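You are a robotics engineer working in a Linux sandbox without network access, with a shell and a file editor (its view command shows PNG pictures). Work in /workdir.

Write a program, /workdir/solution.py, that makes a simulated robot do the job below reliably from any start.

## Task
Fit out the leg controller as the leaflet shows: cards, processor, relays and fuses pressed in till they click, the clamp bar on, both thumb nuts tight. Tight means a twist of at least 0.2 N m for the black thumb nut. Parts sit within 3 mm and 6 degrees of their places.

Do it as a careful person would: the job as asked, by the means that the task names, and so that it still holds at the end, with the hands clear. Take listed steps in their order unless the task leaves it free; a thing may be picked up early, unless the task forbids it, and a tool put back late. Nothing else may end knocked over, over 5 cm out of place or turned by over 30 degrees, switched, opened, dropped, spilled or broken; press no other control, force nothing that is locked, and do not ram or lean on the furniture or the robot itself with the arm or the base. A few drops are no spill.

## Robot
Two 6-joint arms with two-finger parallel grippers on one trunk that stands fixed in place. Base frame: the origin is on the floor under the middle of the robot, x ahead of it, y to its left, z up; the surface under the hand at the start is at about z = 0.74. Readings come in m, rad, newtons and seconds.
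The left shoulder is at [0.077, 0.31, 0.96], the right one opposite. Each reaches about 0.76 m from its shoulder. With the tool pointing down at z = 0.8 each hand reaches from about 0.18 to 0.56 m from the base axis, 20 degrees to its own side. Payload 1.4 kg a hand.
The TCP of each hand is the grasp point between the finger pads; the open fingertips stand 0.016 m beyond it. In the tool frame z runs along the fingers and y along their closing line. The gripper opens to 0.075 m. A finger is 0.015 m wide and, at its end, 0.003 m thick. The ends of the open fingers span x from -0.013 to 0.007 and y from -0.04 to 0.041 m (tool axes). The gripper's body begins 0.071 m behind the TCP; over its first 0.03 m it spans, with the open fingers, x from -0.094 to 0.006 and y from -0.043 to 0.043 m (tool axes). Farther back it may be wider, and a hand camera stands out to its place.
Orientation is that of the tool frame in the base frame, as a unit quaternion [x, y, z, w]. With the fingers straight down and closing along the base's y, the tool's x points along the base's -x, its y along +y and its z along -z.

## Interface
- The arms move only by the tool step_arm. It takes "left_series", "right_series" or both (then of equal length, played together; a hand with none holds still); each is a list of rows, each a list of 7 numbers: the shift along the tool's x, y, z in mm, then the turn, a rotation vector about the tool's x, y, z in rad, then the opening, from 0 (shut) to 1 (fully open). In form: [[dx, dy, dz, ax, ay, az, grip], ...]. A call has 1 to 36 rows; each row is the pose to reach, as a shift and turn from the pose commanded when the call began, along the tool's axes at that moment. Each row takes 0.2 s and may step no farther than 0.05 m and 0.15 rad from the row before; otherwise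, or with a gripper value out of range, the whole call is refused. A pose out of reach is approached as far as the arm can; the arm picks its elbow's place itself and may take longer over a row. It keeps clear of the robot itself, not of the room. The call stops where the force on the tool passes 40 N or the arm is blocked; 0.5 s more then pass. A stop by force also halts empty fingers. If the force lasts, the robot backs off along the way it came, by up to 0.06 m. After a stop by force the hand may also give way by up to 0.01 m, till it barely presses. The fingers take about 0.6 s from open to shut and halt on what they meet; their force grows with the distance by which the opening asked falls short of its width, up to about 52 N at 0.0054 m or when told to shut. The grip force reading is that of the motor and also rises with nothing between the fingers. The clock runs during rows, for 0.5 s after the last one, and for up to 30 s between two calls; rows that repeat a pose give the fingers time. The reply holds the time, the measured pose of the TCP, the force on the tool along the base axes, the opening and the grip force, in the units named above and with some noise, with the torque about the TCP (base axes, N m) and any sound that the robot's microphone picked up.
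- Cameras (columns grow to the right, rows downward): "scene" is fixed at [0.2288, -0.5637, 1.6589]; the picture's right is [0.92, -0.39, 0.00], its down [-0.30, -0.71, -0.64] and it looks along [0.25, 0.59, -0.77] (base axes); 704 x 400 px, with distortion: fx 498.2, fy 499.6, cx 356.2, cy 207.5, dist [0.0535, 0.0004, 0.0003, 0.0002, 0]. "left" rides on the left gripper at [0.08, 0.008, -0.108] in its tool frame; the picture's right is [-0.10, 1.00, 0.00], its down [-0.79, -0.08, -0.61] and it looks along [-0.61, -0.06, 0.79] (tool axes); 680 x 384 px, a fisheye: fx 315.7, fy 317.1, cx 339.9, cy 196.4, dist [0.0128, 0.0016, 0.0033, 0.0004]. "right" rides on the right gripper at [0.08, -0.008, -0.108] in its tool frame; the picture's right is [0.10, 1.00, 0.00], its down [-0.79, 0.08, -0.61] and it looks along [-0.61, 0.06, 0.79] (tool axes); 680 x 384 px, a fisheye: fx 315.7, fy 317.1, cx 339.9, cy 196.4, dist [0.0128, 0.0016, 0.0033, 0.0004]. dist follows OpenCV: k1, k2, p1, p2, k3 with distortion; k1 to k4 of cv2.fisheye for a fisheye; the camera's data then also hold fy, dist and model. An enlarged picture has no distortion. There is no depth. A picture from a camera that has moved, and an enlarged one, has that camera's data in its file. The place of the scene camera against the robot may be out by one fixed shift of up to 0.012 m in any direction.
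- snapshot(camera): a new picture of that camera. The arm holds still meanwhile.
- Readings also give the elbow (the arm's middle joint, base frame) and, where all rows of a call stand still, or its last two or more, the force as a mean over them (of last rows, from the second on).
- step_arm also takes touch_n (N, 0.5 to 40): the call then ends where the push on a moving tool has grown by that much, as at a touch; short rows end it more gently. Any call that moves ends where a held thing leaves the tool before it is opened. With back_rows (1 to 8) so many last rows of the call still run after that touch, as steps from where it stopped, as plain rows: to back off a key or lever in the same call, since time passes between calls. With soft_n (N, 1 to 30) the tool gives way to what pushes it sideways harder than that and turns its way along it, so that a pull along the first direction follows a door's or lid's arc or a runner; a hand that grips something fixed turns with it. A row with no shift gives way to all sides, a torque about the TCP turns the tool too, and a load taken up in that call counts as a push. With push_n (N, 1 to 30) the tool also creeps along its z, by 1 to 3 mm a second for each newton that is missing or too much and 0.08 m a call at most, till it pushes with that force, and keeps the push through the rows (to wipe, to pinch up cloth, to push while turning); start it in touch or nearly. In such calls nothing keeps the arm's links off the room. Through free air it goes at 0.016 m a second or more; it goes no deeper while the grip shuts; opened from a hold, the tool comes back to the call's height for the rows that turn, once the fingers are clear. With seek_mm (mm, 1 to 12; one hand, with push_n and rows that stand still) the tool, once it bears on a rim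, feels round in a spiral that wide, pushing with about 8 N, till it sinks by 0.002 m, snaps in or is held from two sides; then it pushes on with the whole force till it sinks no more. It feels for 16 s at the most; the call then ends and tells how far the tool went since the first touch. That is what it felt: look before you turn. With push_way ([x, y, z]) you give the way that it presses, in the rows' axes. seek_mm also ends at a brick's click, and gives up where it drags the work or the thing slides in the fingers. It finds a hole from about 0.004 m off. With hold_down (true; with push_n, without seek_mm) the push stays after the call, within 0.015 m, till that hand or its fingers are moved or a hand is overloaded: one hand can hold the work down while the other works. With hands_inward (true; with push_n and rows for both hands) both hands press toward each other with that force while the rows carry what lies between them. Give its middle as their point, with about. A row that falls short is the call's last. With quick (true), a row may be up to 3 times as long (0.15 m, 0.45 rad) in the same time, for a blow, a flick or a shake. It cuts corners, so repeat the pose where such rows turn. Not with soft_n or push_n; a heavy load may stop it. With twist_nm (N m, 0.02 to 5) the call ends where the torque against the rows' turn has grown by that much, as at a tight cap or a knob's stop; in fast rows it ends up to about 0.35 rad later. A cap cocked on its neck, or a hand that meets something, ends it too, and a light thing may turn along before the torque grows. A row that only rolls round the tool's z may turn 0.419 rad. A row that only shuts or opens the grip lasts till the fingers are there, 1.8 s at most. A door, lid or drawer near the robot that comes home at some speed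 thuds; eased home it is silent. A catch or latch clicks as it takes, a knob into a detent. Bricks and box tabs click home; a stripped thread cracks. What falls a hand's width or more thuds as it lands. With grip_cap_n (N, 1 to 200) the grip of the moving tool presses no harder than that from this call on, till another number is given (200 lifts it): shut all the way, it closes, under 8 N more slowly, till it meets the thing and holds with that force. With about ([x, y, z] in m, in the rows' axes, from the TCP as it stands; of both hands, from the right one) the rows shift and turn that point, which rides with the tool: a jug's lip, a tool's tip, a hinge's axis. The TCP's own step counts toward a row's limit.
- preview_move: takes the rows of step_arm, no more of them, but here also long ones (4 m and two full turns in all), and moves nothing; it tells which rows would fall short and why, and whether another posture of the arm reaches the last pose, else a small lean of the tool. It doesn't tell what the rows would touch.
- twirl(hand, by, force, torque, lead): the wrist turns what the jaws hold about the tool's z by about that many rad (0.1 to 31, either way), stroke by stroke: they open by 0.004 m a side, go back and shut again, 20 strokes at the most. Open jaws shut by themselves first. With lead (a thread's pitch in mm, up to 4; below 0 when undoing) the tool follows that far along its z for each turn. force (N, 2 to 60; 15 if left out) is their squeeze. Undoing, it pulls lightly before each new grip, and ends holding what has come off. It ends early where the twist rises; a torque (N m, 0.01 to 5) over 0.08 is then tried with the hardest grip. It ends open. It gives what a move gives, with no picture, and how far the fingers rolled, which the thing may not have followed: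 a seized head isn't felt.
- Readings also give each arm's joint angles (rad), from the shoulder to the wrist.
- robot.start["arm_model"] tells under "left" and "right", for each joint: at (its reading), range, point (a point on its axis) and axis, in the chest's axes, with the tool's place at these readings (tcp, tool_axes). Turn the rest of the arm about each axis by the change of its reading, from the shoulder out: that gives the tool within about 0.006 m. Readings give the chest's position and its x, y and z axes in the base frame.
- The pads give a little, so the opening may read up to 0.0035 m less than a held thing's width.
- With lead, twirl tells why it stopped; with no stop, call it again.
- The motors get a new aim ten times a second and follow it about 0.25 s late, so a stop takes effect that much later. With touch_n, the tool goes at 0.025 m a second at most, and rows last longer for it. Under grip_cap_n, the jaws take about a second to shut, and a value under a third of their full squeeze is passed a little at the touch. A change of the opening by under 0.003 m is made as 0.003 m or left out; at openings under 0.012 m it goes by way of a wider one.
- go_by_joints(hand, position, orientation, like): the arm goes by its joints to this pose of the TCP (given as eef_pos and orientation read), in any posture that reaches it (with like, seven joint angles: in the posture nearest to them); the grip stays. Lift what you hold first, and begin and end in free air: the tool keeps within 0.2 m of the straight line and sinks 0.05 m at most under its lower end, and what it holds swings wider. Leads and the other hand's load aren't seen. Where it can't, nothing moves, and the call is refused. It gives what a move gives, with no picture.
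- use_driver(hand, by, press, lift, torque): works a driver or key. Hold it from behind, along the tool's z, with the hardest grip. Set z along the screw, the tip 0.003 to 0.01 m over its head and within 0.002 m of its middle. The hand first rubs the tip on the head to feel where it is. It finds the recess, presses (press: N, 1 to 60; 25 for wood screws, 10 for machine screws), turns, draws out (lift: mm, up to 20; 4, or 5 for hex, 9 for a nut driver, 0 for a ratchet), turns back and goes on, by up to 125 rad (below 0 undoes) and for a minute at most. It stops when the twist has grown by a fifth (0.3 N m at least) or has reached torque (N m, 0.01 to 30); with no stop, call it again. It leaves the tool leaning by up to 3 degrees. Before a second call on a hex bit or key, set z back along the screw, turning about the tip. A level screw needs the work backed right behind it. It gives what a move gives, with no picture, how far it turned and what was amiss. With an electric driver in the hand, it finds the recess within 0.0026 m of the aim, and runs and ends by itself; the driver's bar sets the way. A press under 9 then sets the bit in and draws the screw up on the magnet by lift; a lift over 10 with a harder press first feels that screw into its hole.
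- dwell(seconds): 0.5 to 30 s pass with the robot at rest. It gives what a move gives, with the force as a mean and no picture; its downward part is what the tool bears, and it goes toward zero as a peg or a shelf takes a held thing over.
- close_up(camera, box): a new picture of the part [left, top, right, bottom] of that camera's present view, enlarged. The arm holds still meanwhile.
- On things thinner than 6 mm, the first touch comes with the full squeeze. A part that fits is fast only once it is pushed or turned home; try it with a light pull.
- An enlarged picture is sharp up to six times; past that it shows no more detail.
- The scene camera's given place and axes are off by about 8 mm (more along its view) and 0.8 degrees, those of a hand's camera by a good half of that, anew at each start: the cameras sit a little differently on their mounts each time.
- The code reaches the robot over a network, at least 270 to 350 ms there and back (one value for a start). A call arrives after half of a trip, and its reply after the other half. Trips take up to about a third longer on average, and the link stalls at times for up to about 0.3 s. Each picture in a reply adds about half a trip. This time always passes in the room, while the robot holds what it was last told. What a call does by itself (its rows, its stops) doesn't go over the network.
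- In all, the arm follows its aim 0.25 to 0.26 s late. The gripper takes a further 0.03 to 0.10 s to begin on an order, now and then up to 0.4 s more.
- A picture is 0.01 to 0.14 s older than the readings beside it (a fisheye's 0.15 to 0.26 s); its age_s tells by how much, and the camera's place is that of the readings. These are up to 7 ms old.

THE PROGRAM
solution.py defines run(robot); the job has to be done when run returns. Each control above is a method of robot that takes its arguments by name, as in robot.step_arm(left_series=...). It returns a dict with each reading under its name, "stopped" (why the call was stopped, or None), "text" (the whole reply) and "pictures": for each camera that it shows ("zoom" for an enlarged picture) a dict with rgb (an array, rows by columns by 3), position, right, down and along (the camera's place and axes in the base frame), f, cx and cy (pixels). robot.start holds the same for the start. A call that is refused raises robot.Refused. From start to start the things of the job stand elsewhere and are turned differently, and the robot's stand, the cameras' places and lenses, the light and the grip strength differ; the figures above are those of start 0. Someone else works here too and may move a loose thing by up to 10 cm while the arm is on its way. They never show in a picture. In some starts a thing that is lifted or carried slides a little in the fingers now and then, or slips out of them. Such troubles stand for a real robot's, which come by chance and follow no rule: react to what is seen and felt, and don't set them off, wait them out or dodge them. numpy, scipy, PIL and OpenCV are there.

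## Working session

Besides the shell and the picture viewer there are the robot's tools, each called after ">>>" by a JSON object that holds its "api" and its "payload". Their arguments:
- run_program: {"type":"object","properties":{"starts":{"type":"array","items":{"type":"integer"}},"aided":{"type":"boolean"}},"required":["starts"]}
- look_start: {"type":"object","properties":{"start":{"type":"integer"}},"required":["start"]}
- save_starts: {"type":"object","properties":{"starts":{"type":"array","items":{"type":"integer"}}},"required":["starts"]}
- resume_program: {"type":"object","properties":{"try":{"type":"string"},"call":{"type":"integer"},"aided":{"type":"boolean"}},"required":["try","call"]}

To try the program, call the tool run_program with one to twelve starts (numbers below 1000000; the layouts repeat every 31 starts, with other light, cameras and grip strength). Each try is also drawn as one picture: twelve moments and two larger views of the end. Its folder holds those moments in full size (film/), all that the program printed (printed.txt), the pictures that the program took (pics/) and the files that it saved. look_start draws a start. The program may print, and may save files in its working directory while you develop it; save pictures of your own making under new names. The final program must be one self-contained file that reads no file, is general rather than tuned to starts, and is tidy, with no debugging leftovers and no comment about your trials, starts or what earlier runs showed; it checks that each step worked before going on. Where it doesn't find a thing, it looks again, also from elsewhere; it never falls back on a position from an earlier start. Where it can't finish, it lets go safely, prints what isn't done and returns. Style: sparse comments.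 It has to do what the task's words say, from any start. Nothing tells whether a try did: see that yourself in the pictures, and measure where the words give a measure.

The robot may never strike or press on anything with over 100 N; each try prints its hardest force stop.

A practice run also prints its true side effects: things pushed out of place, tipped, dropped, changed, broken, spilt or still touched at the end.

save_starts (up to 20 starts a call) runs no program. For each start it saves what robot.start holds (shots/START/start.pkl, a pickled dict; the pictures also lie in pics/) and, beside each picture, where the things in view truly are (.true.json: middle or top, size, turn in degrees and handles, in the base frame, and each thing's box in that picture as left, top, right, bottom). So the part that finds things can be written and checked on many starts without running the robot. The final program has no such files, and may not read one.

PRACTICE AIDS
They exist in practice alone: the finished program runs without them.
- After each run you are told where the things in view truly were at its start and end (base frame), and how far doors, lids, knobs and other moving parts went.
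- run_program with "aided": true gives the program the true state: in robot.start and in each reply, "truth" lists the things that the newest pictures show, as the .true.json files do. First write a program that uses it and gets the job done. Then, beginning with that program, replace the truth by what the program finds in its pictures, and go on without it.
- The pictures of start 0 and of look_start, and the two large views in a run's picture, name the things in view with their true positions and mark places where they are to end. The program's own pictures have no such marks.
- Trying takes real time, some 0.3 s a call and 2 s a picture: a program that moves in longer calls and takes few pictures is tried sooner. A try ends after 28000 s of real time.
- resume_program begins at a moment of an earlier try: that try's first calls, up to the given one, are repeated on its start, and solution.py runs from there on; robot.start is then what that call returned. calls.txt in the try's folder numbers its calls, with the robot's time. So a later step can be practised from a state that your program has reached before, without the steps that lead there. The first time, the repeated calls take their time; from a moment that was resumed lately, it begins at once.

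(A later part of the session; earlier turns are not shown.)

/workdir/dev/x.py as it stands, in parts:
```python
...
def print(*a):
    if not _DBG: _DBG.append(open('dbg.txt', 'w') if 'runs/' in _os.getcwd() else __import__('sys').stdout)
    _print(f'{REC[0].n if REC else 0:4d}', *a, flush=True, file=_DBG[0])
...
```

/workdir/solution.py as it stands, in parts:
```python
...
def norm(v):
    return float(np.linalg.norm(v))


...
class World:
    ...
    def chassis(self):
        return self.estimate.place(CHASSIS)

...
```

```bash
cd /workdir; cmp solution.py old/final_079.py && echo same; wc solution.py; ls runs | tail -15; ls runs/079_start263
```

```text
same
  3107  19372 153847 solution.py
078_start209
078_start232
078_start240
079_start182
079_start184
079_start185
079_start186
079_start187
079_start189
079_start190
079_start193
079_start195
079_start196
079_start197
079_start263
calls.txt
film
film.png
pics
printed.txt
solution.py
```

View /workdir/runs/079_start263/film.png

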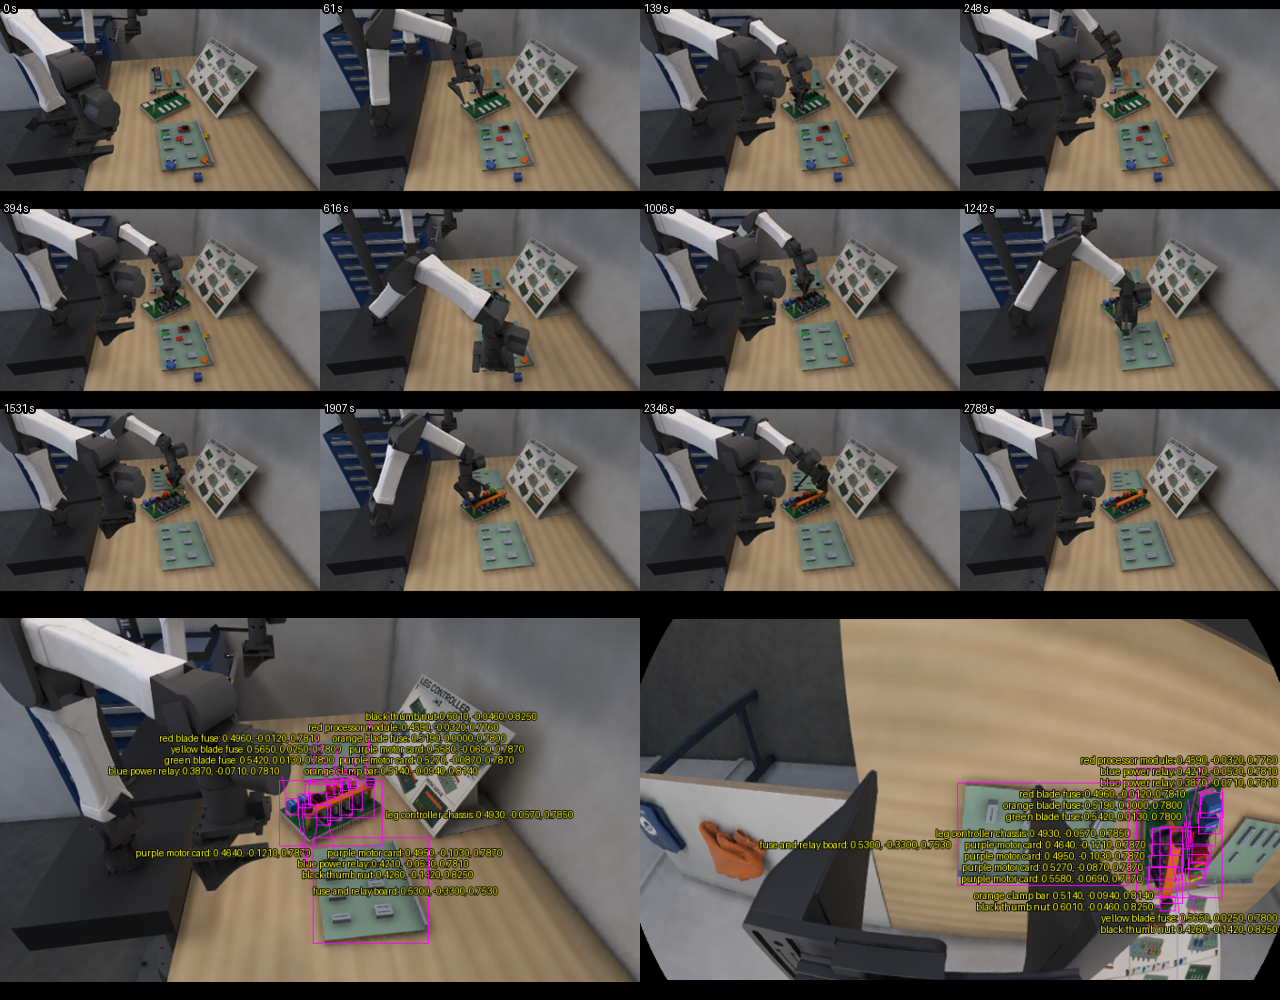

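>>> {"api": "run_program", "payload": {"starts": [199,202,204,205,207,208,210,211,212,213,214,215]}}

```text
start 199: the program ran to its end; ended at 3181 s after 1474 calls; force stops 1, the hardest at 40 N; side effects: none; picture: runs/080_start199/film.png
truly, at the start (base frame, m): leg controller chassis middle [0.512, 0.044, 0.785], turned -99.0 degrees; orange clamp bar middle [0.535, 0.331, 0.763], turned -91.0 degrees; purple motor card middle [0.47, 0.414, 0.775], turned -91.0 degrees; purple motor card middle [0.469, 0.358, 0.775], turned -91.0 degrees; purple motor card middle [0.468, 0.302, 0.775], turned -91.0 degrees; purple motor card middle [0.439, 0.224, 0.758], turned 62.0 degrees; yellow blade fuse middle [0.412, -0.168, 0.744], turned 88.0 degrees; green blade fuse middle [0.555, -0.201, 0.755], turned -85.0 degrees; orange blade fuse middle [0.596, -0.215, 0.755], turned -168.0 degrees; red blade fuse middle [0.5, -0.236, 0.755], turned -74.0 degrees; blue power relay middle [0.417, -0.134, 0.755], turned -178.0 degrees; blue power relay middle [0.539, -0.27, 0.762], turned 156.0 degrees; red processor module middle [0.555, -0.158, 0.764], turned -90.0 degrees; black thumb nut middle [0.644, 0.383, 0.747], turned 130.0 degrees; black thumb nut middle [0.583, 0.257, 0.758], turned -22.0 degrees; fuse and relay board middle [0.53, -0.23, 0.753], turned -90.0 degrees
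truly, at the end (base frame, m): leg controller chassis middle [0.511, 0.044, 0.785], turned -100.0 degrees; orange clamp bar middle [0.553, 0.037, 0.814], turned 80.0 degrees; purple motor card middle [0.555, 0.052, 0.787], turned -100.0 degrees; purple motor card middle [0.549, 0.016, 0.787], turned -100.0 degrees; purple motor card middle [0.561, 0.087, 0.787], turned -100.0 degrees; purple motor card middle [0.542, -0.019, 0.787], turned -100.0 degrees; yellow blade fuse middle [0.49, 0.151, 0.78], turned -100.0 degrees; green blade fuse middle [0.486, 0.125, 0.78], turned 80.0 degrees; orange blade fuse middle [0.482, 0.099, 0.78], turned -100.0 degrees; red blade fuse middle [0.477, 0.074, 0.78], turned 80.0 degrees; blue power relay middle [0.456, -0.048, 0.781], turned -100.0 degrees; blue power relay middle [0.463, -0.011, 0.781], turned -100.0 degrees; red processor module middle [0.47, 0.032, 0.776], turned -100.0 degrees; black thumb nut middle [0.535, -0.062, 0.825], turned 38.0 degrees; black thumb nut middle [0.569, 0.135, 0.825], turned -84.0 degrees; motor card board middle [0.527, 0.331, 0.753], turned -91.0 degrees
The leg controller is fitted out.

start 202: the program ran to its end; ended at 2912 s after 1289 calls; force stops 1, the hardest at 40 N; side effects: none; picture: runs/080_start202/film.png
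truly, at the start (base frame, m): leg controller chassis middle [0.519, 0.157, 0.785], turned -87.0 degrees; orange clamp bar middle [0.523, 0.433, 0.763], turned -88.0 degrees; purple motor card middle [0.455, 0.512, 0.775], turned -88.0 degrees; purple motor card middle [0.457, 0.456, 0.775], turned -88.0 degrees; purple motor card middle [0.458, 0.4, 0.775], turned -88.0 degrees; purple motor card middle [0.46, 0.345, 0.775], turned -88.0 degrees; yellow blade fuse middle [0.46, -0.182, 0.755], turned 49.0 degrees; green blade fuse middle [0.505, -0.057, 0.755], turned 49.0 degrees; orange blade fuse middle [0.508, -0.225, 0.755], turned 150.0 degrees; red blade fuse middle [0.5, -0.112, 0.755], turned -115.0 degrees; blue power relay middle [0.386, -0.115, 0.754], turned -147.0 degrees; blue power relay middle [0.602, -0.157, 0.762], turned 62.0 degrees; red processor module middle [0.554, -0.016, 0.763], turned 30.0 degrees; black thumb nut middle [0.572, 0.464, 0.758], turned -88.0 degrees; black thumb nut middle [0.573, 0.394, 0.758], turned -147.0 degrees; motor card board middle [0.515, 0.433, 0.753], turned -88.0 degrees
truly, at the end (base frame, m): leg controller chassis middle [0.519, 0.157, 0.785], turned -87.0 degrees; orange clamp bar middle [0.562, 0.158, 0.814], turned 92.0 degrees; purple motor card middle [0.564, 0.102, 0.787], turned -87.0 degrees; purple motor card middle [0.559, 0.21, 0.787], turned -87.0 degrees; purple motor card middle [0.562, 0.138, 0.787], turned -87.0 degrees; purple motor card middle [0.561, 0.174, 0.787], turned -87.0 degrees; yellow blade fuse middle [0.477, 0.257, 0.78], turned -87.0 degrees; green blade fuse middle [0.478, 0.231, 0.78], turned -87.0 degrees; orange blade fuse middle [0.479, 0.205, 0.78], turned 93.0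 degrees; red blade fuse middle [0.481, 0.179, 0.781], turned 93.0 degrees; blue power relay middle [0.486, 0.055, 0.781], turned -87.0 degrees; blue power relay middle [0.484, 0.093, 0.781], turned -87.0 degrees; red processor module middle [0.482, 0.137, 0.776], turned -87.0 degrees; black thumb nut middle [0.566, 0.059, 0.825], turned 141.0 degrees; black thumb nut middle [0.557, 0.258, 0.825], turned 150.0 degrees; motor card board middle [0.515, 0.433, 0.753], turned -88.0 degrees
The leg controller is fitted out.

start 204: the program ran to its end; ended at 2289 s after 1063 calls; force stops 0; side effects: none; picture: runs/080_start204/film.png
truly, at the start (base frame, m): leg controller chassis middle [0.52, 0.05, 0.785], turned -90.0 degrees; orange clamp bar middle [0.538, 0.33, 0.763], turned -90.0 degrees; purple motor card middle [0.472, 0.411, 0.775], turned -90.0 degrees; purple motor card middle [0.472, 0.355, 0.775], turned -90.0 degrees; purple motor card middle [0.472, 0.299, 0.775], turned -90.0 degrees; purple motor card middle [0.49, 0.206, 0.754], turned -81.0 degrees; yellow blade fuse middle [0.526, -0.346, 0.755], turned -5.0 degrees; green blade fuse middle [0.44, -0.111, 0.755], turned 158.0 degrees; orange blade fuse middle [0.606, -0.226, 0.755], turned 12.0 degrees; red blade fuse middle [0.435, -0.178, 0.755], turned 118.0 degrees; blue power relay middle [0.589, -0.345, 0.762], turned -83.0 degrees; blue power relay middle [0.564, -0.277, 0.762], turned 1.0 degrees; red processor module middle [0.491, -0.088, 0.753], turned 80.0 degrees; black thumb nut middle [0.42, 0.449, 0.749], turned 160.0 degrees; black thumb nut middle [0.592, 0.247, 0.758], turned -105.0 degrees; motor card board middle [0.53, 0.33, 0.753], turned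 -90.0 degrees
truly, at the end (base frame, m): leg controller chassis middle [0.52, 0.05, 0.785], turned -90.0 degrees; orange clamp bar middle [0.562, 0.049, 0.814], turned 90.0 degrees; purple motor card middle [0.562, 0.101, 0.787], turned -90.0 degrees; purple motor card middle [0.562, 0.029, 0.787], turned -90.0 degrees; purple motor card middle [0.562, 0.065, 0.787], turned -90.0 degrees; purple motor card middle [0.562, -0.007, 0.787], turned -90.0 degrees; yellow blade fuse middle [0.482, 0.151, 0.78], turned -90.0 degrees; green blade fuse middle [0.482, 0.125, 0.78], turned -90.0 degrees; orange blade fuse middle [0.482, 0.099, 0.78], turned 90.0 degrees; red blade fuse middle [0.482, 0.073, 0.78], turned 90.0 degrees; blue power relay middle [0.482, -0.013, 0.781], turned -90.0 degrees; blue power relay middle [0.482, -0.051, 0.781], turned -90.0 degrees; red processor module middle [0.482, 0.031, 0.776], turned -90.0 degrees; black thumb nut middle [0.562, -0.05, 0.825], turned 14.0 degrees; black thumb nut middle [0.562, 0.15, 0.825], turned -153.0 degrees; motor card board middle [0.53, 0.33, 0.753], turned -90.0 degrees
The leg controller is fitted out.

start 205: the program ran to its end; ended at 2857 s after 1265 calls; force stops 0; side effects: none; picture: runs/080_start205/film.png
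truly, at the start (base frame, m): leg controller chassis middle [0.474, -0.055, 0.785], turned -85.0 degrees; orange clamp bar middle [0.538, 0.231, 0.763], turned -84.0 degrees; purple motor card middle [0.464, 0.305, 0.775], turned -84.0 degrees; purple motor card middle [0.47, 0.249, 0.775], turned -84.0 degrees; purple motor card middle [0.476, 0.193, 0.775], turned -84.0 degrees; purple motor card middle [0.418, 0.139, 0.751], turned 168.0 degrees; yellow blade fuse middle [0.41, -0.318, 0.756], turned 167.0 degrees; green blade fuse middle [0.468, -0.246, 0.768], turned -90.0 degrees; orange blade fuse middle [0.555, -0.443, 0.755], turned -169.0 degrees; red blade fuse middle [0.53, -0.227, 0.755], turned -1.0 degrees; blue power relay middle [0.527, -0.49, 0.754], turned -55.0 degrees; blue power relay middle [0.481, -0.481, 0.751], turned -106.0 degrees; red processor module middle [0.527, -0.305, 0.765], turned -150.0 degrees; black thumb nut middle [0.601, 0.121, 0.758], turned 7.0 degrees; black thumb nut middle [0.6, 0.209, 0.758], turned -106.0 degrees; fuse and relay board middle [0.53, -0.33, 0.753], turned -90.0 degrees
truly, at the end (base frame, m): leg controller chassis middle [0.474, -0.055, 0.785], turned -85.0 degrees; orange clamp bar middle [0.516, -0.051, 0.814], turned -85.0 degrees; purple motor card middle [0.511, 0.0, 0.787], turned -85.0 degrees; purple motor card middle [0.515, -0.036, 0.787], turned -85.0 degrees; purple motor card middle [0.518, -0.072, 0.787], turned -85.0 degrees; purple motor card middle [0.521, -0.108, 0.787], turned -85.0 degrees; yellow blade fuse middle [0.428, 0.044, 0.78], turned 95.0 degrees; green blade fuse middle [0.43, 0.018, 0.78], turned -85.0 degrees; orange blade fuse middle [0.432, -0.008, 0.78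], turned 95.0 degrees; red blade fuse middle [0.434, -0.034, 0.78], turned -85.0 degrees; blue power relay middle [0.441, -0.12, 0.781], turned -85.0 degrees; blue power relay middle [0.444, -0.158, 0.781], turned -85.0 degrees; red processor module middle [0.437, -0.076, 0.776], turned -85.0 degrees; black thumb nut middle [0.524, -0.151, 0.825], turned 66.0 degrees; black thumb nut middle [0.507, 0.048, 0.825], turned 103.0 degrees; fuse and relay board middle [0.53, -0.33, 0.753], turned -90.0 degrees
The leg controller is fitted out.

start 207: the program ran to its end; ended at 2771 s after 1224 calls; force stops 0; side effects: none; picture: runs/080_start207/film.png
truly, at the start (base frame, m): leg controller chassis middle [0.496, 0.038, 0.785], turned 32.0 degrees; orange clamp bar middle [0.551, 0.323, 0.763], turned -97.0 degrees; purple motor card middle [0.496, 0.412, 0.775], turned -97.0 degrees; purple motor card middle [0.489, 0.357, 0.775], turned -97.0 degrees; purple motor card middle [0.482, 0.301, 0.775], turned -97.0 degrees; purple motor card middle [0.448, 0.199, 0.753], turned -81.0 degrees; yellow blade fuse middle [0.419, -0.318, 0.748], turned 177.0 degrees; green blade fuse middle [0.506, -0.132, 0.755], turned 24.0 degrees; orange blade fuse middle [0.589, -0.314, 0.755], turned 84.0 degrees; red blade fuse middle [0.469, -0.204, 0.768], turned -90.0 degrees; blue power relay middle [0.586, -0.211, 0.762], turned 46.0 degrees; blue power relay middle [0.541, -0.295, 0.769], turned 86.0 degrees; red processor module middle [0.555, -0.159, 0.764], turned -90.0 degrees; black thumb nut middle [0.614, 0.422, 0.758], turned 154.0 degrees; black thumb nut middle [0.594, 0.239, 0.758], turned -69.0 degrees; motor card board middle [0.543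, 0.324, 0.753], turned -97.0 degrees
truly, at the end (base frame, m): leg controller chassis middle [0.495, 0.041, 0.785], turned 31.0 degrees; orange clamp bar middle [0.474, 0.078, 0.814], turned -149.0 degrees; purple motor card middle [0.46, 0.069, 0.787], turned 31.0 degrees; purple motor card middle [0.491, 0.088, 0.787], turned 31.0 degrees; purple motor card middle [0.429, 0.051, 0.787], turned 31.0 degrees; purple motor card middle [0.522, 0.107, 0.787], turned 31.0 degrees; yellow blade fuse middle [0.428, -0.044, 0.78], turned 31.0 degrees; green blade fuse middle [0.45, -0.03, 0.78], turned -149.0 degrees; orange blade fuse middle [0.472, -0.017, 0.78], turned 31.0 degrees; red blade fuse middle [0.494, -0.004, 0.78], turned -149.0 degrees; blue power relay middle [0.6, 0.061, 0.781], turned 31.0 degrees; blue power relay middle [0.568, 0.041, 0.781], turned 31.0 degrees; red processor module middle [0.53, 0.018, 0.776], turned 31.0 degrees; black thumb nut middle [0.559, 0.129, 0.825], turned 92.0 degrees; black thumb nut middle [0.388, 0.026, 0.825], turned 140.0 degrees; motor card board middle [0.543, 0.324, 0.753], turned -97.0 degrees
The leg controller is fitted out.

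start 208: the program ran to its end; ended at 2558 s after 1164 calls; force stops 0; side effects: none; picture: runs/080_start208/film.png
truly, at the start (base frame, m): leg controller chassis middle [0.52, 0.05, 0.785], turned -90.0 degrees; orange clamp bar middle [0.538, 0.33, 0.763], turned -90.0 degrees; purple motor card middle [0.472, 0.411, 0.775], turned -90.0 degrees; purple motor card middle [0.472, 0.355, 0.775], turned -90.0 degrees; purple motor card middle [0.472, 0.299, 0.775], turned -90.0 degrees; purple motor card middle [0.459, 0.21, 0.756], turned 177.0 degrees; yellow blade fuse middle [0.5, -0.341, 0.755], turned -140.0 degrees; green blade fuse middle [0.495, -0.117, 0.755], turned -133.0 degrees; orange blade fuse middle [0.424, -0.12, 0.749], turned -178.0 degrees; red blade fuse middle [0.472, -0.189, 0.768], turned -88.0 degrees; blue power relay middle [0.536, -0.252, 0.762], turned 49.0 degrees; blue power relay middle [0.567, -0.377, 0.754], turned -79.0 degrees; red processor module middle [0.557, -0.142, 0.764], turned -88.0 degrees; black thumb nut middle [0.58, 0.324, 0.758], turned -171.0 degrees; black thumb nut middle [0.586, 0.224, 0.758], turned -39.0 degrees; fuse and relay board middle [0.535, -0.215, 0.753], turned -88.0 degrees
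truly, at the end (base frame, m): leg controller chassis middle [0.52, 0.05, 0.785], turned -90.0 degrees; orange clamp bar middle [0.562, 0.05, 0.814], turned -90.0 degrees; purple motor card middle [0.561, 0.101, 0.787], turned -90.0 degrees; purple motor card middle [0.562, 0.029, 0.787], turned -90.0 degrees; purple motor card middle [0.562, 0.065, 0.787], turned -90.0 degrees; purple motor card middle [0.562, -0.007, 0.787], turned -90.0 degrees; yellow blade fuse middle [0.482, 0.152, 0.78], turned -90.0 degrees; green blade fuse middle [0.482, 0.126, 0.78], turned -90.0 degrees; orange blade fuse middle [0.482, 0.1, 0.78], turned -90.0 degrees; red blade fuse middle [0.482, 0.074, 0.78], turned -90.0 degrees; blue power relay middle [0.482, -0.012, 0.781], turned -90.0 degrees; blue power relay middle [0.482, -0.05, 0.781], turned -90.0 degrees; red processor module middle [0.482, 0.032, 0.776], turned -90.0 degrees; black thumb nut middle [0.562, -0.05, 0.825], turned 118.0 degrees; black thumb nut middle [0.562, 0.15, 0.825], turned -103.0 degrees; motor card board middle [0.53, 0.33, 0.753], turned -90.0 degrees
The leg controller is fitted out.

start 210: the program ran to its end; ended at 2658 s after 1170 calls; force stops 0; side effects: none; picture: runs/080_start210/film.png
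truly, at the start (base frame, m): leg controller chassis middle [0.491, 0.028, 0.785], turned 166.0 degrees; orange clamp bar middle [0.546, 0.33, 0.763], turned -87.0 degrees; purple motor card middle [0.476, 0.408, 0.775], turned -87.0 degrees; purple motor card middle [0.478, 0.352, 0.775], turned -87.0 degrees; purple motor card middle [0.481, 0.296, 0.775], turned -87.0 degrees; purple motor card middle [0.484, 0.24, 0.775], turned -87.0 degrees; yellow blade fuse middle [0.403, -0.341, 0.744], turned -154.0 degrees; green blade fuse middle [0.501, -0.169, 0.755], turned 167.0 degrees; orange blade fuse middle [0.568, -0.385, 0.744], turned -59.0 degrees; red blade fuse middle [0.468, -0.202, 0.768], turned -90.0 degrees; blue power relay middle [0.582, -0.261, 0.762], turned 126.0 degrees; blue power relay middle [0.59, -0.318, 0.762], turned -1.0 degrees; red processor module middle [0.555, -0.158, 0.764], turned -90.0 degrees; black thumb nut middle [0.595, 0.286, 0.758], turned 131.0 degrees; black thumb nut middle [0.62, 0.238, 0.758], turned 44.0 degrees; fuse and relay board middle [0.53, -0.23, 0.753], turned -90.0 degrees
truly, at the end (base frame, m): leg controller chassis middle [0.491, 0.028, 0.785], turned 166.0 degrees; orange clamp bar middle [0.481, -0.013, 0.814], turned -14.0 degrees; purple motor card middle [0.531, -0.026, 0.787], turned 166.0 degrees; purple motor card middle [0.461, -0.008, 0.787], turned 166.0 degrees; purple motor card middle [0.426, 0.002, 0.787], turned 166.0 degrees; purple motor card middle [0.496, -0.017, 0.787], turned 166.0 degrees; yellow blade fuse middle [0.599, 0.039, 0.78], turned -14.0 degrees; green blade fuse middle [0.574, 0.046, 0.78], turned 166.0 degrees; orange blade fuse middle [0.549, 0.052, 0.78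], turned -14.0 degrees; red blade fuse middle [0.524, 0.059, 0.78], turned -14.0 degrees; blue power relay middle [0.441, 0.08, 0.781], turned -14.0 degrees; blue power relay middle [0.404, 0.09, 0.782], turned 166.0 degrees; red processor module middle [0.483, 0.069, 0.776], turned 166.0 degrees; black thumb nut middle [0.384, 0.012, 0.825], turned -173.0 degrees; black thumb nut middle [0.578, -0.038, 0.825], turned -34.0 degrees; motor card board middle [0.538, 0.33, 0.753], turned -87.0 degrees
The leg controller is fitted out.

start 211: the program ran to its end; ended at 2429 s after 1137 calls; force stops 0; side effects: none; picture: runs/080_start211/film.png
truly, at the start (base frame, m): leg controller chassis middle [0.497, 0.001, 0.785], turned -9.0 degrees; orange clamp bar middle [0.538, 0.28, 0.763], turned -90.0 degrees; purple motor card middle [0.472, 0.361, 0.775], turned -90.0 degrees; purple motor card middle [0.472, 0.305, 0.775], turned -90.0 degrees; purple motor card middle [0.472, 0.249, 0.775], turned -90.0 degrees; purple motor card middle [0.472, 0.193, 0.775], turned -90.0 degrees; yellow blade fuse middle [0.609, -0.25, 0.755], turned -86.0 degrees; green blade fuse middle [0.434, -0.265, 0.755], turned 118.0 degrees; orange blade fuse middle [0.605, -0.386, 0.755], turned 51.0 degrees; red blade fuse middle [0.434, -0.142, 0.751], turned 90.0 degrees; blue power relay middle [0.545, -0.398, 0.762], turned -81.0 degrees; blue power relay middle [0.497, -0.327, 0.762], turned 85.0 degrees; red processor module middle [0.511, -0.198, 0.763], turned -168.0 degrees; black thumb nut middle [0.451, 0.147, 0.752], turned 0.0 degrees; black thumb nut middle [0.475, 0.394, 0.758], turned 88.0 degrees; motor card board middle [0.53, 0.28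, 0.753], turned -90.0 degrees
truly, at the end (base frame, m): leg controller chassis middle [0.496, 0.002, 0.785], turned -8.0 degrees; orange clamp bar middle [0.503, 0.043, 0.814], turned 172.0 degrees; purple motor card middle [0.523, 0.04, 0.787], turned -8.0 degrees; purple motor card middle [0.558, 0.035, 0.787], turned -8.0 degrees; purple motor card middle [0.451, 0.051, 0.787], turned -8.0 degrees; purple motor card middle [0.487, 0.045, 0.787], turned -8.0 degrees; yellow blade fuse middle [0.39, -0.021, 0.78], turned -8.0 degrees; green blade fuse middle [0.416, -0.025, 0.78], turned -8.0 degrees; orange blade fuse middle [0.441, -0.029, 0.78], turned 172.0 degrees; red blade fuse middle [0.467, -0.032, 0.78], turned 172.0 degrees; blue power relay middle [0.552, -0.045, 0.781], turned -8.0 degrees; blue power relay middle [0.59, -0.051, 0.781], turned 172.0 degrees; red processor module middle [0.509, -0.038, 0.776], turned -8.0 degrees; black thumb nut middle [0.601, 0.029, 0.825], turned 6.0 degrees; black thumb nut middle [0.403, 0.058, 0.825], turned -21.0 degrees; fuse and relay board middle [0.53, -0.28, 0.753], turned -90.0 degrees
The leg controller is fitted out.

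start 212: the program ran to its end; ended at 2987 s after 1270 calls; force stops 0; side effects: none; picture: runs/080_start212/film.png
truly, at the start (base frame, m): leg controller chassis middle [0.52, 0.061, 0.785], turned -93.0 degrees; orange clamp bar middle [0.538, 0.33, 0.763], turned -90.0 degrees; purple motor card middle [0.472, 0.412, 0.775], turned -90.0 degrees; purple motor card middle [0.472, 0.356, 0.775], turned -90.0 degrees; purple motor card middle [0.472, 0.3, 0.775], turned -90.0 degrees; purple motor card middle [0.461, 0.208, 0.758], turned 90.0 degrees; yellow blade fuse middle [0.41, -0.218, 0.756], turned 178.0 degrees; green blade fuse middle [0.468, -0.146, 0.768], turned -90.0 degrees; orange blade fuse middle [0.572, -0.194, 0.755], turned 49.0 degrees; red blade fuse middle [0.483, -0.078, 0.744], turned 112.0 degrees; blue power relay middle [0.437, -0.33, 0.762], turned -179.0 degrees; blue power relay middle [0.574, -0.379, 0.751], turned -172.0 degrees; red processor module middle [0.555, -0.158, 0.764], turned -90.0 degrees; black thumb nut middle [0.594, 0.218, 0.758], turned -141.0 degrees; black thumb nut middle [0.609, 0.469, 0.753], turned -176.0 degrees; motor card board middle [0.53, 0.33, 0.753], turned -90.0 degrees
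truly, at the end (base frame, m): leg controller chassis middle [0.515, 0.063, 0.785], turned -91.0 degrees; orange clamp bar middle [0.557, 0.062, 0.814], turned 89.0 degrees; purple motor card middle [0.557, 0.114, 0.787], turned -91.0 degrees; purple motor card middle [0.556, 0.042, 0.787], turned -91.0 degrees; purple motor card middle [0.557, 0.078, 0.787], turned -91.0 degrees; purple motor card middle [0.556, 0.006, 0.787], turned -91.0 degrees; yellow blade fuse middle [0.477, 0.165, 0.78], turned -91.0 degrees; green blade fuse middle [0.477, 0.139, 0.781], turned -91.0 degrees; orange blade fuse middle [0.477, 0.113, 0.78], turned 89.0 degrees; red blade fuse middle [0.477, 0.087, 0.78], turned -91.0 degrees; blue power relay middle [0.476, 0.001, 0.781], turned -91.0 degrees; blue power relay middle [0.476, -0.037, 0.781], turned -91.0 degrees; red processor module middle [0.476, 0.045, 0.776], turned -91.0 degrees; black thumb nut middle [0.558, 0.163, 0.825], turned 162.0 degrees; black thumb nut middle [0.556, -0.037, 0.825], turned -81.0 degrees; motor card board middle [0.53, 0.33, 0.753], turned -90.0 degrees
The leg controller is fitted out.

start 213: the program ran to its end; ended at 2683 s after 1229 calls; force stops 0; side effects: none; picture: runs/080_start213/film.png
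truly, at the start (base frame, m): leg controller chassis middle [0.474, 0.112, 0.785], turned 159.0 degrees; orange clamp bar middle [0.539, 0.389, 0.763], turned -80.0 degrees; purple motor card middle [0.46, 0.457, 0.775], turned -80.0 degrees; purple motor card middle [0.47, 0.403, 0.775], turned -79.0 degrees; purple motor card middle [0.489, 0.381, 0.762], turned -79.0 degrees; purple motor card middle [0.49, 0.292, 0.775], turned -80.0 degrees; yellow blade fuse middle [0.461, -0.289, 0.755], turned 148.0 degrees; green blade fuse middle [0.547, -0.039, 0.749], turned 135.0 degrees; orange blade fuse middle [0.413, -0.174, 0.756], turned -167.0 degrees; red blade fuse middle [0.497, -0.126, 0.755], turned 127.0 degrees; blue power relay middle [0.591, -0.194, 0.762], turned 176.0 degrees; blue power relay middle [0.511, -0.303, 0.762], turned -94.0 degrees; red processor module middle [0.486, -0.025, 0.753], turned -113.0 degrees; black thumb nut middle [0.43, 0.505, 0.751], turned 126.0 degrees; black thumb nut middle [0.621, 0.284, 0.758], turned 159.0 degrees; motor card board middle [0.532, 0.387, 0.753], turned -80.0 degrees
truly, at the end (base frame, m): leg controller chassis middle [0.474, 0.111, 0.785], turned 159.0 degrees; orange clamp bar middle [0.459, 0.072, 0.814], turned -21.0 degrees; purple motor card middle [0.406, 0.093, 0.787], turned 159.0 degrees; purple motor card middle [0.473, 0.066, 0.787], turned 159.0 degrees; purple motor card middle [0.507, 0.053, 0.787], turned 159.0 degrees; purple motor card middle [0.44, 0.08, 0.787], turned 159.0 degrees; yellow blade fuse middle [0.583, 0.11, 0.78], turned 159.0 degrees; green blade fuse middle [0.559, 0.119, 0.78], turned 159.0 degrees; orange blade fuse middle [0.534, 0.129, 0.78], turned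 159.0 degrees; red blade fuse middle [0.51, 0.138, 0.78], turned 159.0 degrees; blue power relay middle [0.395, 0.183, 0.781], turned 159.0 degrees; blue power relay middle [0.43, 0.17, 0.782], turned 159.0 degrees; red processor module middle [0.471, 0.153, 0.776], turned 159.0 degrees; black thumb nut middle [0.552, 0.036, 0.825], turned -49.0 degrees; black thumb nut middle [0.366, 0.108, 0.825], turned 55.0 degrees; motor card board middle [0.532, 0.387, 0.753], turned -80.0 degrees
The leg controller is fitted out.

start 214: the program ran to its end; ended at 2547 s after 1210 calls; force stops 0; side effects: none; picture: runs/080_start214/film.png
truly, at the start (base frame, m): leg controller chassis middle [0.52, 0.05, 0.785], turned -90.0 degrees; orange clamp bar middle [0.538, 0.33, 0.763], turned -90.0 degrees; purple motor card middle [0.472, 0.411, 0.775], turned -90.0 degrees; purple motor card middle [0.472, 0.355, 0.775], turned -90.0 degrees; purple motor card middle [0.472, 0.299, 0.775], turned -90.0 degrees; purple motor card middle [0.483, 0.197, 0.752], turned -89.0 degrees; yellow blade fuse middle [0.397, -0.321, 0.744], turned -164.0 degrees; green blade fuse middle [0.455, -0.098, 0.749], turned 88.0 degrees; orange blade fuse middle [0.488, -0.286, 0.755], turned 171.0 degrees; red blade fuse middle [0.492, -0.223, 0.755], turned 47.0 degrees; blue power relay middle [0.587, -0.368, 0.755], turned -101.0 degrees; blue power relay middle [0.581, -0.281, 0.762], turned 119.0 degrees; red processor module middle [0.516, -0.096, 0.756], turned 77.0 degrees; black thumb nut middle [0.58, 0.435, 0.758], turned -54.0 degrees; black thumb nut middle [0.586, 0.211, 0.758], turned 52.0 degrees; motor card board middle [0.53, 0.33, 0.753],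 turned -90.0 degrees
truly, at the end (base frame, m): leg controller chassis middle [0.52, 0.05, 0.785], turned -90.0 degrees; orange clamp bar middle [0.561, 0.051, 0.814], turned -90.0 degrees; purple motor card middle [0.561, 0.03, 0.787], turned -90.0 degrees; purple motor card middle [0.561, 0.066, 0.787], turned -90.0 degrees; purple motor card middle [0.561, 0.102, 0.787], turned -90.0 degrees; purple motor card middle [0.561, -0.006, 0.787], turned -90.0 degrees; yellow blade fuse middle [0.481, 0.152, 0.78], turned -90.0 degrees; green blade fuse middle [0.481, 0.126, 0.78], turned -90.0 degrees; orange blade fuse middle [0.482, 0.1, 0.78], turned 90.0 degrees; red blade fuse middle [0.481, 0.074, 0.78], turned 90.0 degrees; blue power relay middle [0.481, -0.05, 0.781], turned -90.0 degrees; blue power relay middle [0.481, -0.012, 0.781], turned 90.0 degrees; red processor module middle [0.482, 0.032, 0.776], turned -90.0 degrees; black thumb nut middle [0.562, -0.05, 0.825], turned -84.0 degrees; black thumb nut middle [0.561, 0.15, 0.825], turned -9.0 degrees; motor card board middle [0.531, 0.33, 0.753], turned -90.0 degrees
The leg controller is fitted out.

start 215: the program ran to its end; ended at 2526 s after 1141 calls; force stops 0; side effects: none; picture: runs/080_start215/film.png
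truly, at the start (base frame, m): leg controller chassis middle [0.521, 0.049, 0.785], turned 79.0 degrees; orange clamp bar middle [0.588, 0.33, 0.763], turned -90.0 degrees; purple motor card middle [0.522, 0.411, 0.775], turned -90.0 degrees; purple motor card middle [0.522, 0.355, 0.775], turned -90.0 degrees; purple motor card middle [0.463, 0.316, 0.75], turned 180.0 degrees; purple motor card middle [0.463, 0.27, 0.752], turned 174.0 degrees; yellow blade fuse middle [0.544, -0.361, 0.752], turned -90.0 degrees; green blade fuse middle [0.545, -0.229, 0.755], turned 108.0 degrees; orange blade fuse middle [0.591, -0.269, 0.755], turned 48.0 degrees; red blade fuse middle [0.479, -0.129, 0.755], turned 165.0 degrees; blue power relay middle [0.615, -0.117, 0.762], turned 92.0 degrees; blue power relay middle [0.62, -0.358, 0.762], turned -84.0 degrees; red processor module middle [0.605, -0.158, 0.764], turned -90.0 degrees; black thumb nut middle [0.502, 0.452, 0.758], turned -63.0 degrees; black thumb nut middle [0.628, 0.229, 0.758], turned -30.0 degrees; fuse and relay board middle [0.58, -0.23, 0.753], turned -90.0 degrees
truly, at the end (base frame, m): leg controller chassis middle [0.522, 0.049, 0.785], turned 79.0 degrees; orange clamp bar middle [0.481, 0.058, 0.814], turned 79.0 degrees; purple motor card middle [0.485, 0.078, 0.787], turned 79.0 degrees; purple motor card middle [0.492, 0.113, 0.787], turned 79.0 degrees; purple motor card middle [0.478, 0.042, 0.787], turned 79.0 degrees; purple motor card middle [0.471, 0.007, 0.787], turned 79.0 degrees; yellow blade fuse middle [0.539, -0.058, 0.78], turned -101.0 degrees; green blade fuse middle [0.544, -0.032, 0.78], turned -101.0 degrees; orange blade fuse middle [0.549, -0.007, 0.78], turned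 79.0 degrees; red blade fuse middle [0.554, 0.019, 0.78], turned -101.0 degrees; blue power relay middle [0.571, 0.103, 0.782], turned 79.0 degrees; blue power relay middle [0.578, 0.14, 0.781], turned 79.0 degrees; red processor module middle [0.563, 0.06, 0.776], turned 79.0 degrees; black thumb nut middle [0.461, -0.041, 0.825], turned 117.0 degrees; black thumb nut middle [0.5, 0.156, 0.825], turned -157.0 degrees; motor card board middle [0.58, 0.33, 0.753], turned -90.0 degrees
The leg controller is fitted out.
```

```bash
cd /workdir; for s in 199 202; do echo == $s; cat runs/080_start$s/printed.txt | tail -5; head -3 runs/080_start$s/calls.txt | cut -c1-200; grep -n -i -E "force" runs/080_start$s/calls.txt | cut -c1-260 | head -10; done; ls runs/080_start199 runs/080_start199/film; ls runs/080_start199/pics | head; ls *.py
```

```text
== 199
The leg controller is fitted out.
1 1.9 s step_arm
2 2.2 s close_up
3 4.3 s step_arm
== 202
The leg controller is fitted out.
1 1.9 s step_arm
2 2.4 s close_up
3 4.6 s step_arm
runs/080_start199:
calls.txt
film
film.png
pics
printed.txt
solution.py

runs/080_start199/film:
00_0s.png
01_61s.png
02_136s.png
03_310s.png
04_475s.png
05_734s.png
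06_1003s.png
07_1242s.png
08_1534s.png
09_2095s.png
10_2585s.png
11_3181s.png
000_left.json
000_left.png
000_right.json
000_right.png
000_scene.json
000_scene.png
002_zoom.json
002_zoom.png
004_zoom.json
004_zoom.png
build.py
mont.py
sol.py
solution.py
```

View /workdir/runs/080_start199/film.png

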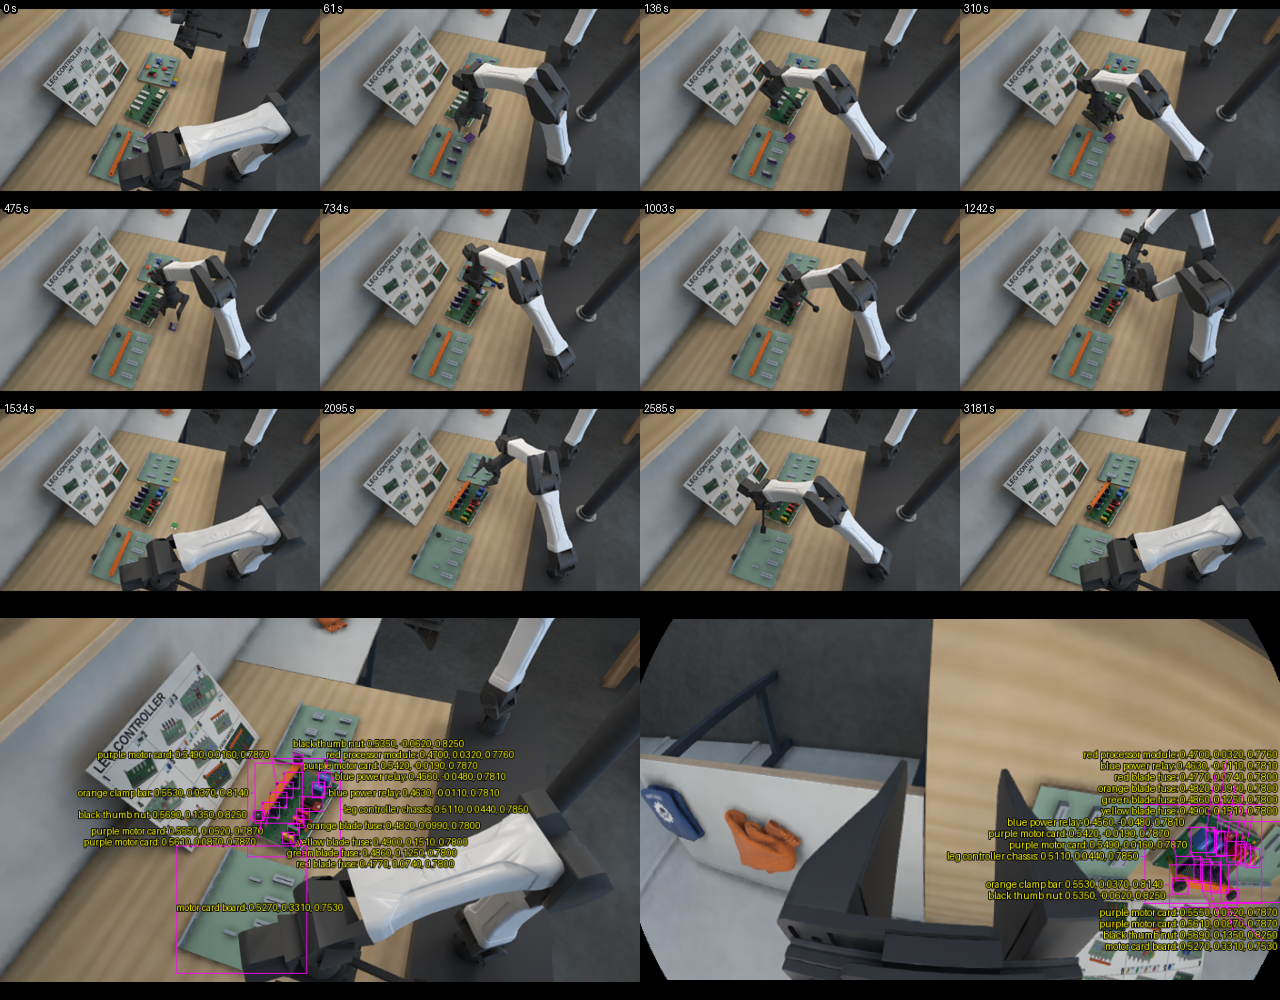

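View /workdir/runs/080_start202/film.png

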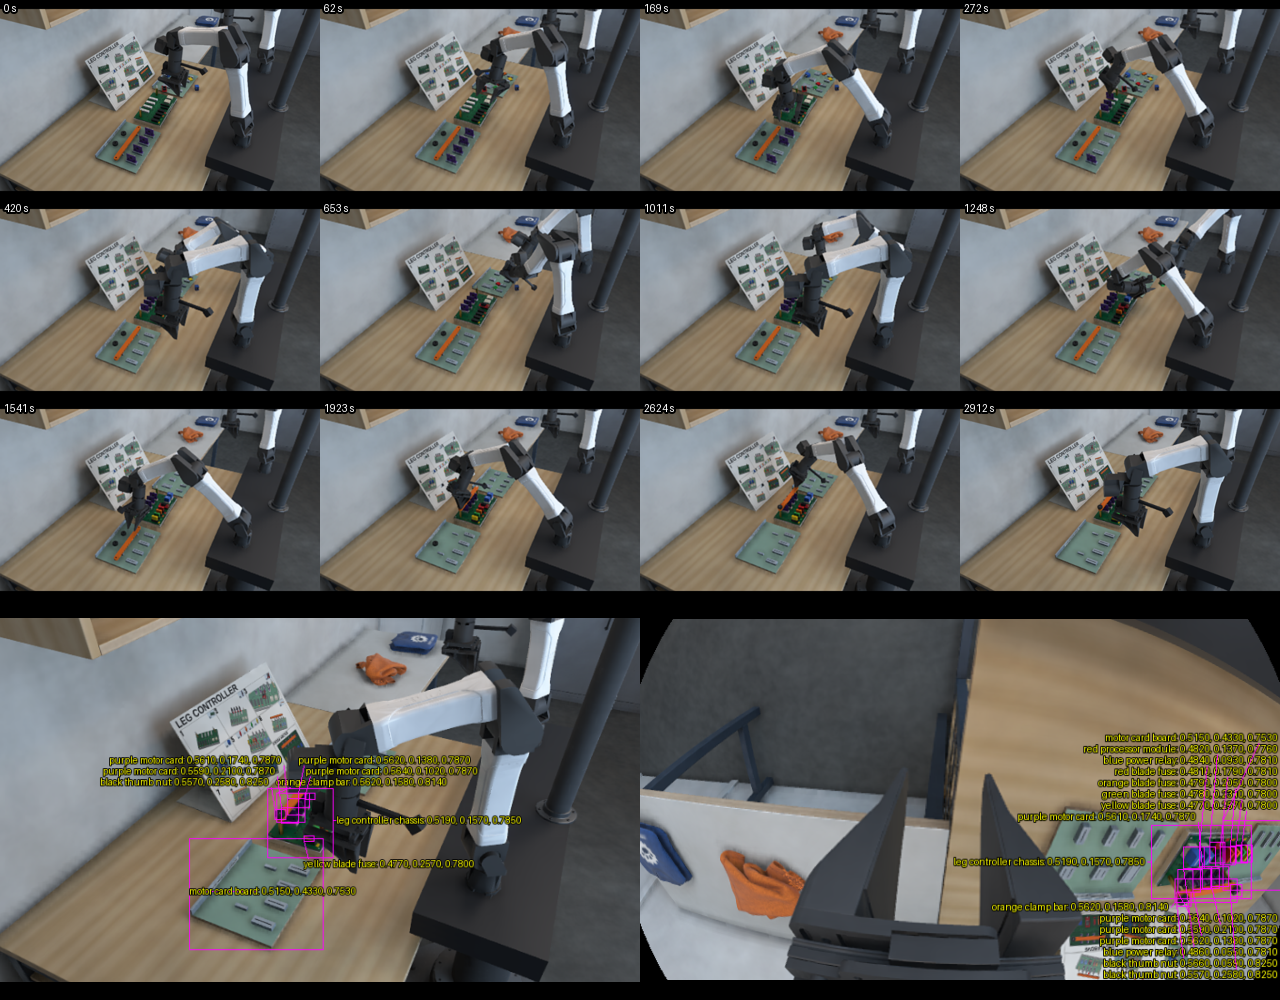

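```bash
cd /workdir; mkdir -p /tmp/chk; cat > /tmp/chk/m.py <<'E'
import numpy as np
# chassis(x,y,turn); bar; 4 cards; yellow, green, orange, red; 2 relays; processor; 2 nuts  (x,y,turn)
D={
199:[(.511,.044,-100),(.553,.037,80),(.555,.052,-100),(.549,.016,-100),(.561,.087,-100),(.542,-.019,-100),(.49,.151,-100),(.486,.125,80),(.482,.099,-100),(.477,.074,80),(.456,-.048,-100),(.463,-.011,-100),(.47,.032,-100),(.535,-.062,0),(.569,.135,0)],
202:[(.519,.157,-87),(.562,.158,92),(.564,.102,-87),(.559,.21,-87),(.562,.138,-87),(.561,.174,-87),(.477,.257,-87),(.478,.231,-87),(.479,.205,93),(.481,.179,93),(.486,.055,-87),(.484,.093,-87),(.482,.137,-87),(.566,.059,0),(.557,.258,0)],
204:[(.52,.05,-90),(.562,.049,90),(.562,.101,-90),(.562,.029,-90),(.562,.065,-90),(.562,-.007,-90),(.482,.151,-90),(.482,.125,-90),(.482,.099,90),(.482,.073,90),(.482,-.013,-90),(.482,-.051,-90),(.482,.031,-90),(.562,-.05,0),(.562,.15,0)],
205:[(.474,-.055,-85),(.516,-.051,-85),(.511,0,-85),(.515,-.036,-85),(.518,-.072,-85),(.521,-.108,-85),(.428,.044,95),(.43,.018,-85),(.432,-.008,95),(.434,-.034,-85),(.441,-.12,-85),(.444,-.158,-85),(.437,-.076,-85),(.524,-.151,0),(.507,.048,0)],
207:[(.495,.041,31),(.474,.078,-149),(.46,.069,31),(.491,.088,31),(.429,.051,31),(.522,.107,31),(.428,-.044,31),(.45,-.03,-149),(.472,-.017,31),(.494,-.004,-149),(.6,.061,31),(.568,.041,31),(.53,.018,31),(.559,.129,0),(.388,.026,0)],
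208:[(.52,.05,-90),(.562,.05,-90),(.561,.101,-90),(.562,.029,-90),(.562,.065,-90),(.562,-.007,-90),(.482,.152,-90),(.482,.126,-90),(.482,.1,-90),(.482,.074,-90),(.482,-.012,-90),(.482,-.05,-90),(.482,.032,-90),(.562,-.05,0),(.562,.15,0)],
210:[(.491,.028,166),(.481,-.013,-14),(.531,-.026,166),(.461,-.008,166),(.426,.002,166),(.496,-.017,166),(.599,.039,-14),(.574,.046,166),(.549,.052,-14),(.524,.059,-14),(.441,.08,-14),(.404,.09,166),(.483,.069,166),(.384,.012,0),(.578,-.038,0)],
211:[(.496,.002,-8),(.503,.043,172),(.523,.04,-8),(.558,.035,-8),(.451,.051,-8),(.487,.045,-8),(.39,-.021,-8),(.416,-.025,-8),(.441,-.029,172),(.467,-.032,172),(.552,-.045,-8),(.59,-.051,172),(.509,-.038,-8),(.601,.029,0),(.403,.058,0)],
212:[(.515,.063,-91),(.557,.062,89),(.557,.114,-91),(.556,.042,-91),(.557,.078,-91),(.556,.006,-91),(.477,.165,-91),(.477,.139,-91),(.477,.113,89),(.477,.087,-91),(.476,.001,-91),(.476,-.037,-91),(.476,.045,-91),(.558,.163,0),(.556,-.037,0)],
213:[(.474,.111,159),(.459,.072,-21),(.406,.093,159),(.473,.066,159),(.507,.053,159),(.44,.08,159),(.583,.11,159),(.559,.119,159),(.534,.129,159),(.51,.138,159),(.395,.183,159),(.43,.17,159),(.471,.153,159),(.552,.036,0),(.366,.108,0)],
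214:[(.52,.05,-90),(.561,.051,-90),(.561,.03,-90),(.561,.066,-90),(.561,.102,-90),(.561,-.006,-90),(.481,.152,-90),(.481,.126,-90),(.482,.1,90),(.481,.074,90),(.481,-.05,-90),(.481,-.012,90),(.482,.032,-90),(.562,-.05,0),(.561,.15,0)],
215:[(.522,.049,79),(.481,.058,79),(.485,.078,79),(.492,.113,79),(.478,.042,79),(.471,.007,79),(.539,-.058,-101),(.544,-.032,-101),(.549,-.007,79),(.554,.019,-101),(.571,.103,79),(.578,.14,79),(.563,.06,79),(.461,-.041,0),(.5,.156,0)]}
L={}
for s,r in D.items():
    a=np.array(r,float);t=np.radians(a[0,2]);R=np.array([[np.cos(t),np.sin(t)],[-np.sin(t),np.cos(t)]])
    p=(a[1:,:2]-a[0,:2])@R.T*1e3
    for sl in (slice(1,5),slice(9,11),slice(12,14)): p[sl]=p[sl][np.argsort(p[sl][:,0])]
    d=(a[1:13,2]-a[0,2]+90)%180-90
    L[s]=(p,np.abs(d).max())
m=np.median([v[0] for v in L.values()],0);print(m.round(0).tolist())
for s,(p,d) in L.items(): print(s,'worst offset %.1f mm'%np.linalg.norm(p-m,axis=1).max(),'worst turn %.0f deg'%d)
E
python3 /tmp/chk/m.py; cmp solution.py old/final_079.py && echo unchanged; grep -n -E "open\(|truth|imwrite|pickle|\.save\(" solution.py | head; grep -c '#' solution.py
```

```text
[[0.0, 42.0], [-51.0, 42.0], [-15.0, 42.0], [21.0, 42.0], [57.0, 42.0], [-102.0, -38.0], [-76.0, -38.0], [-50.0, -38.0], [-24.0, -38.0], [62.0, -38.0], [100.0, -38.0], [18.0, -38.0], [-100.0, 42.0], [100.0, 42.0]]
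199 worst offset 1.3 mm worst turn 0 deg
202 worst offset 1.6 mm worst turn 1 deg
204 worst offset 1.0 mm worst turn 0 deg
205 worst offset 1.1 mm worst turn 0 deg
207 worst offset 1.3 mm worst turn 0 deg
208 worst offset 1.1 mm worst turn 0 deg
210 worst offset 1.2 mm worst turn 0 deg
211 worst offset 1.2 mm worst turn 0 deg
212 worst offset 1.9 mm worst turn 0 deg
213 worst offset 1.2 mm worst turn 0 deg
214 worst offset 1.5 mm worst turn 0 deg
215 worst offset 1.1 mm worst turn 0 deg
unchanged
19
```

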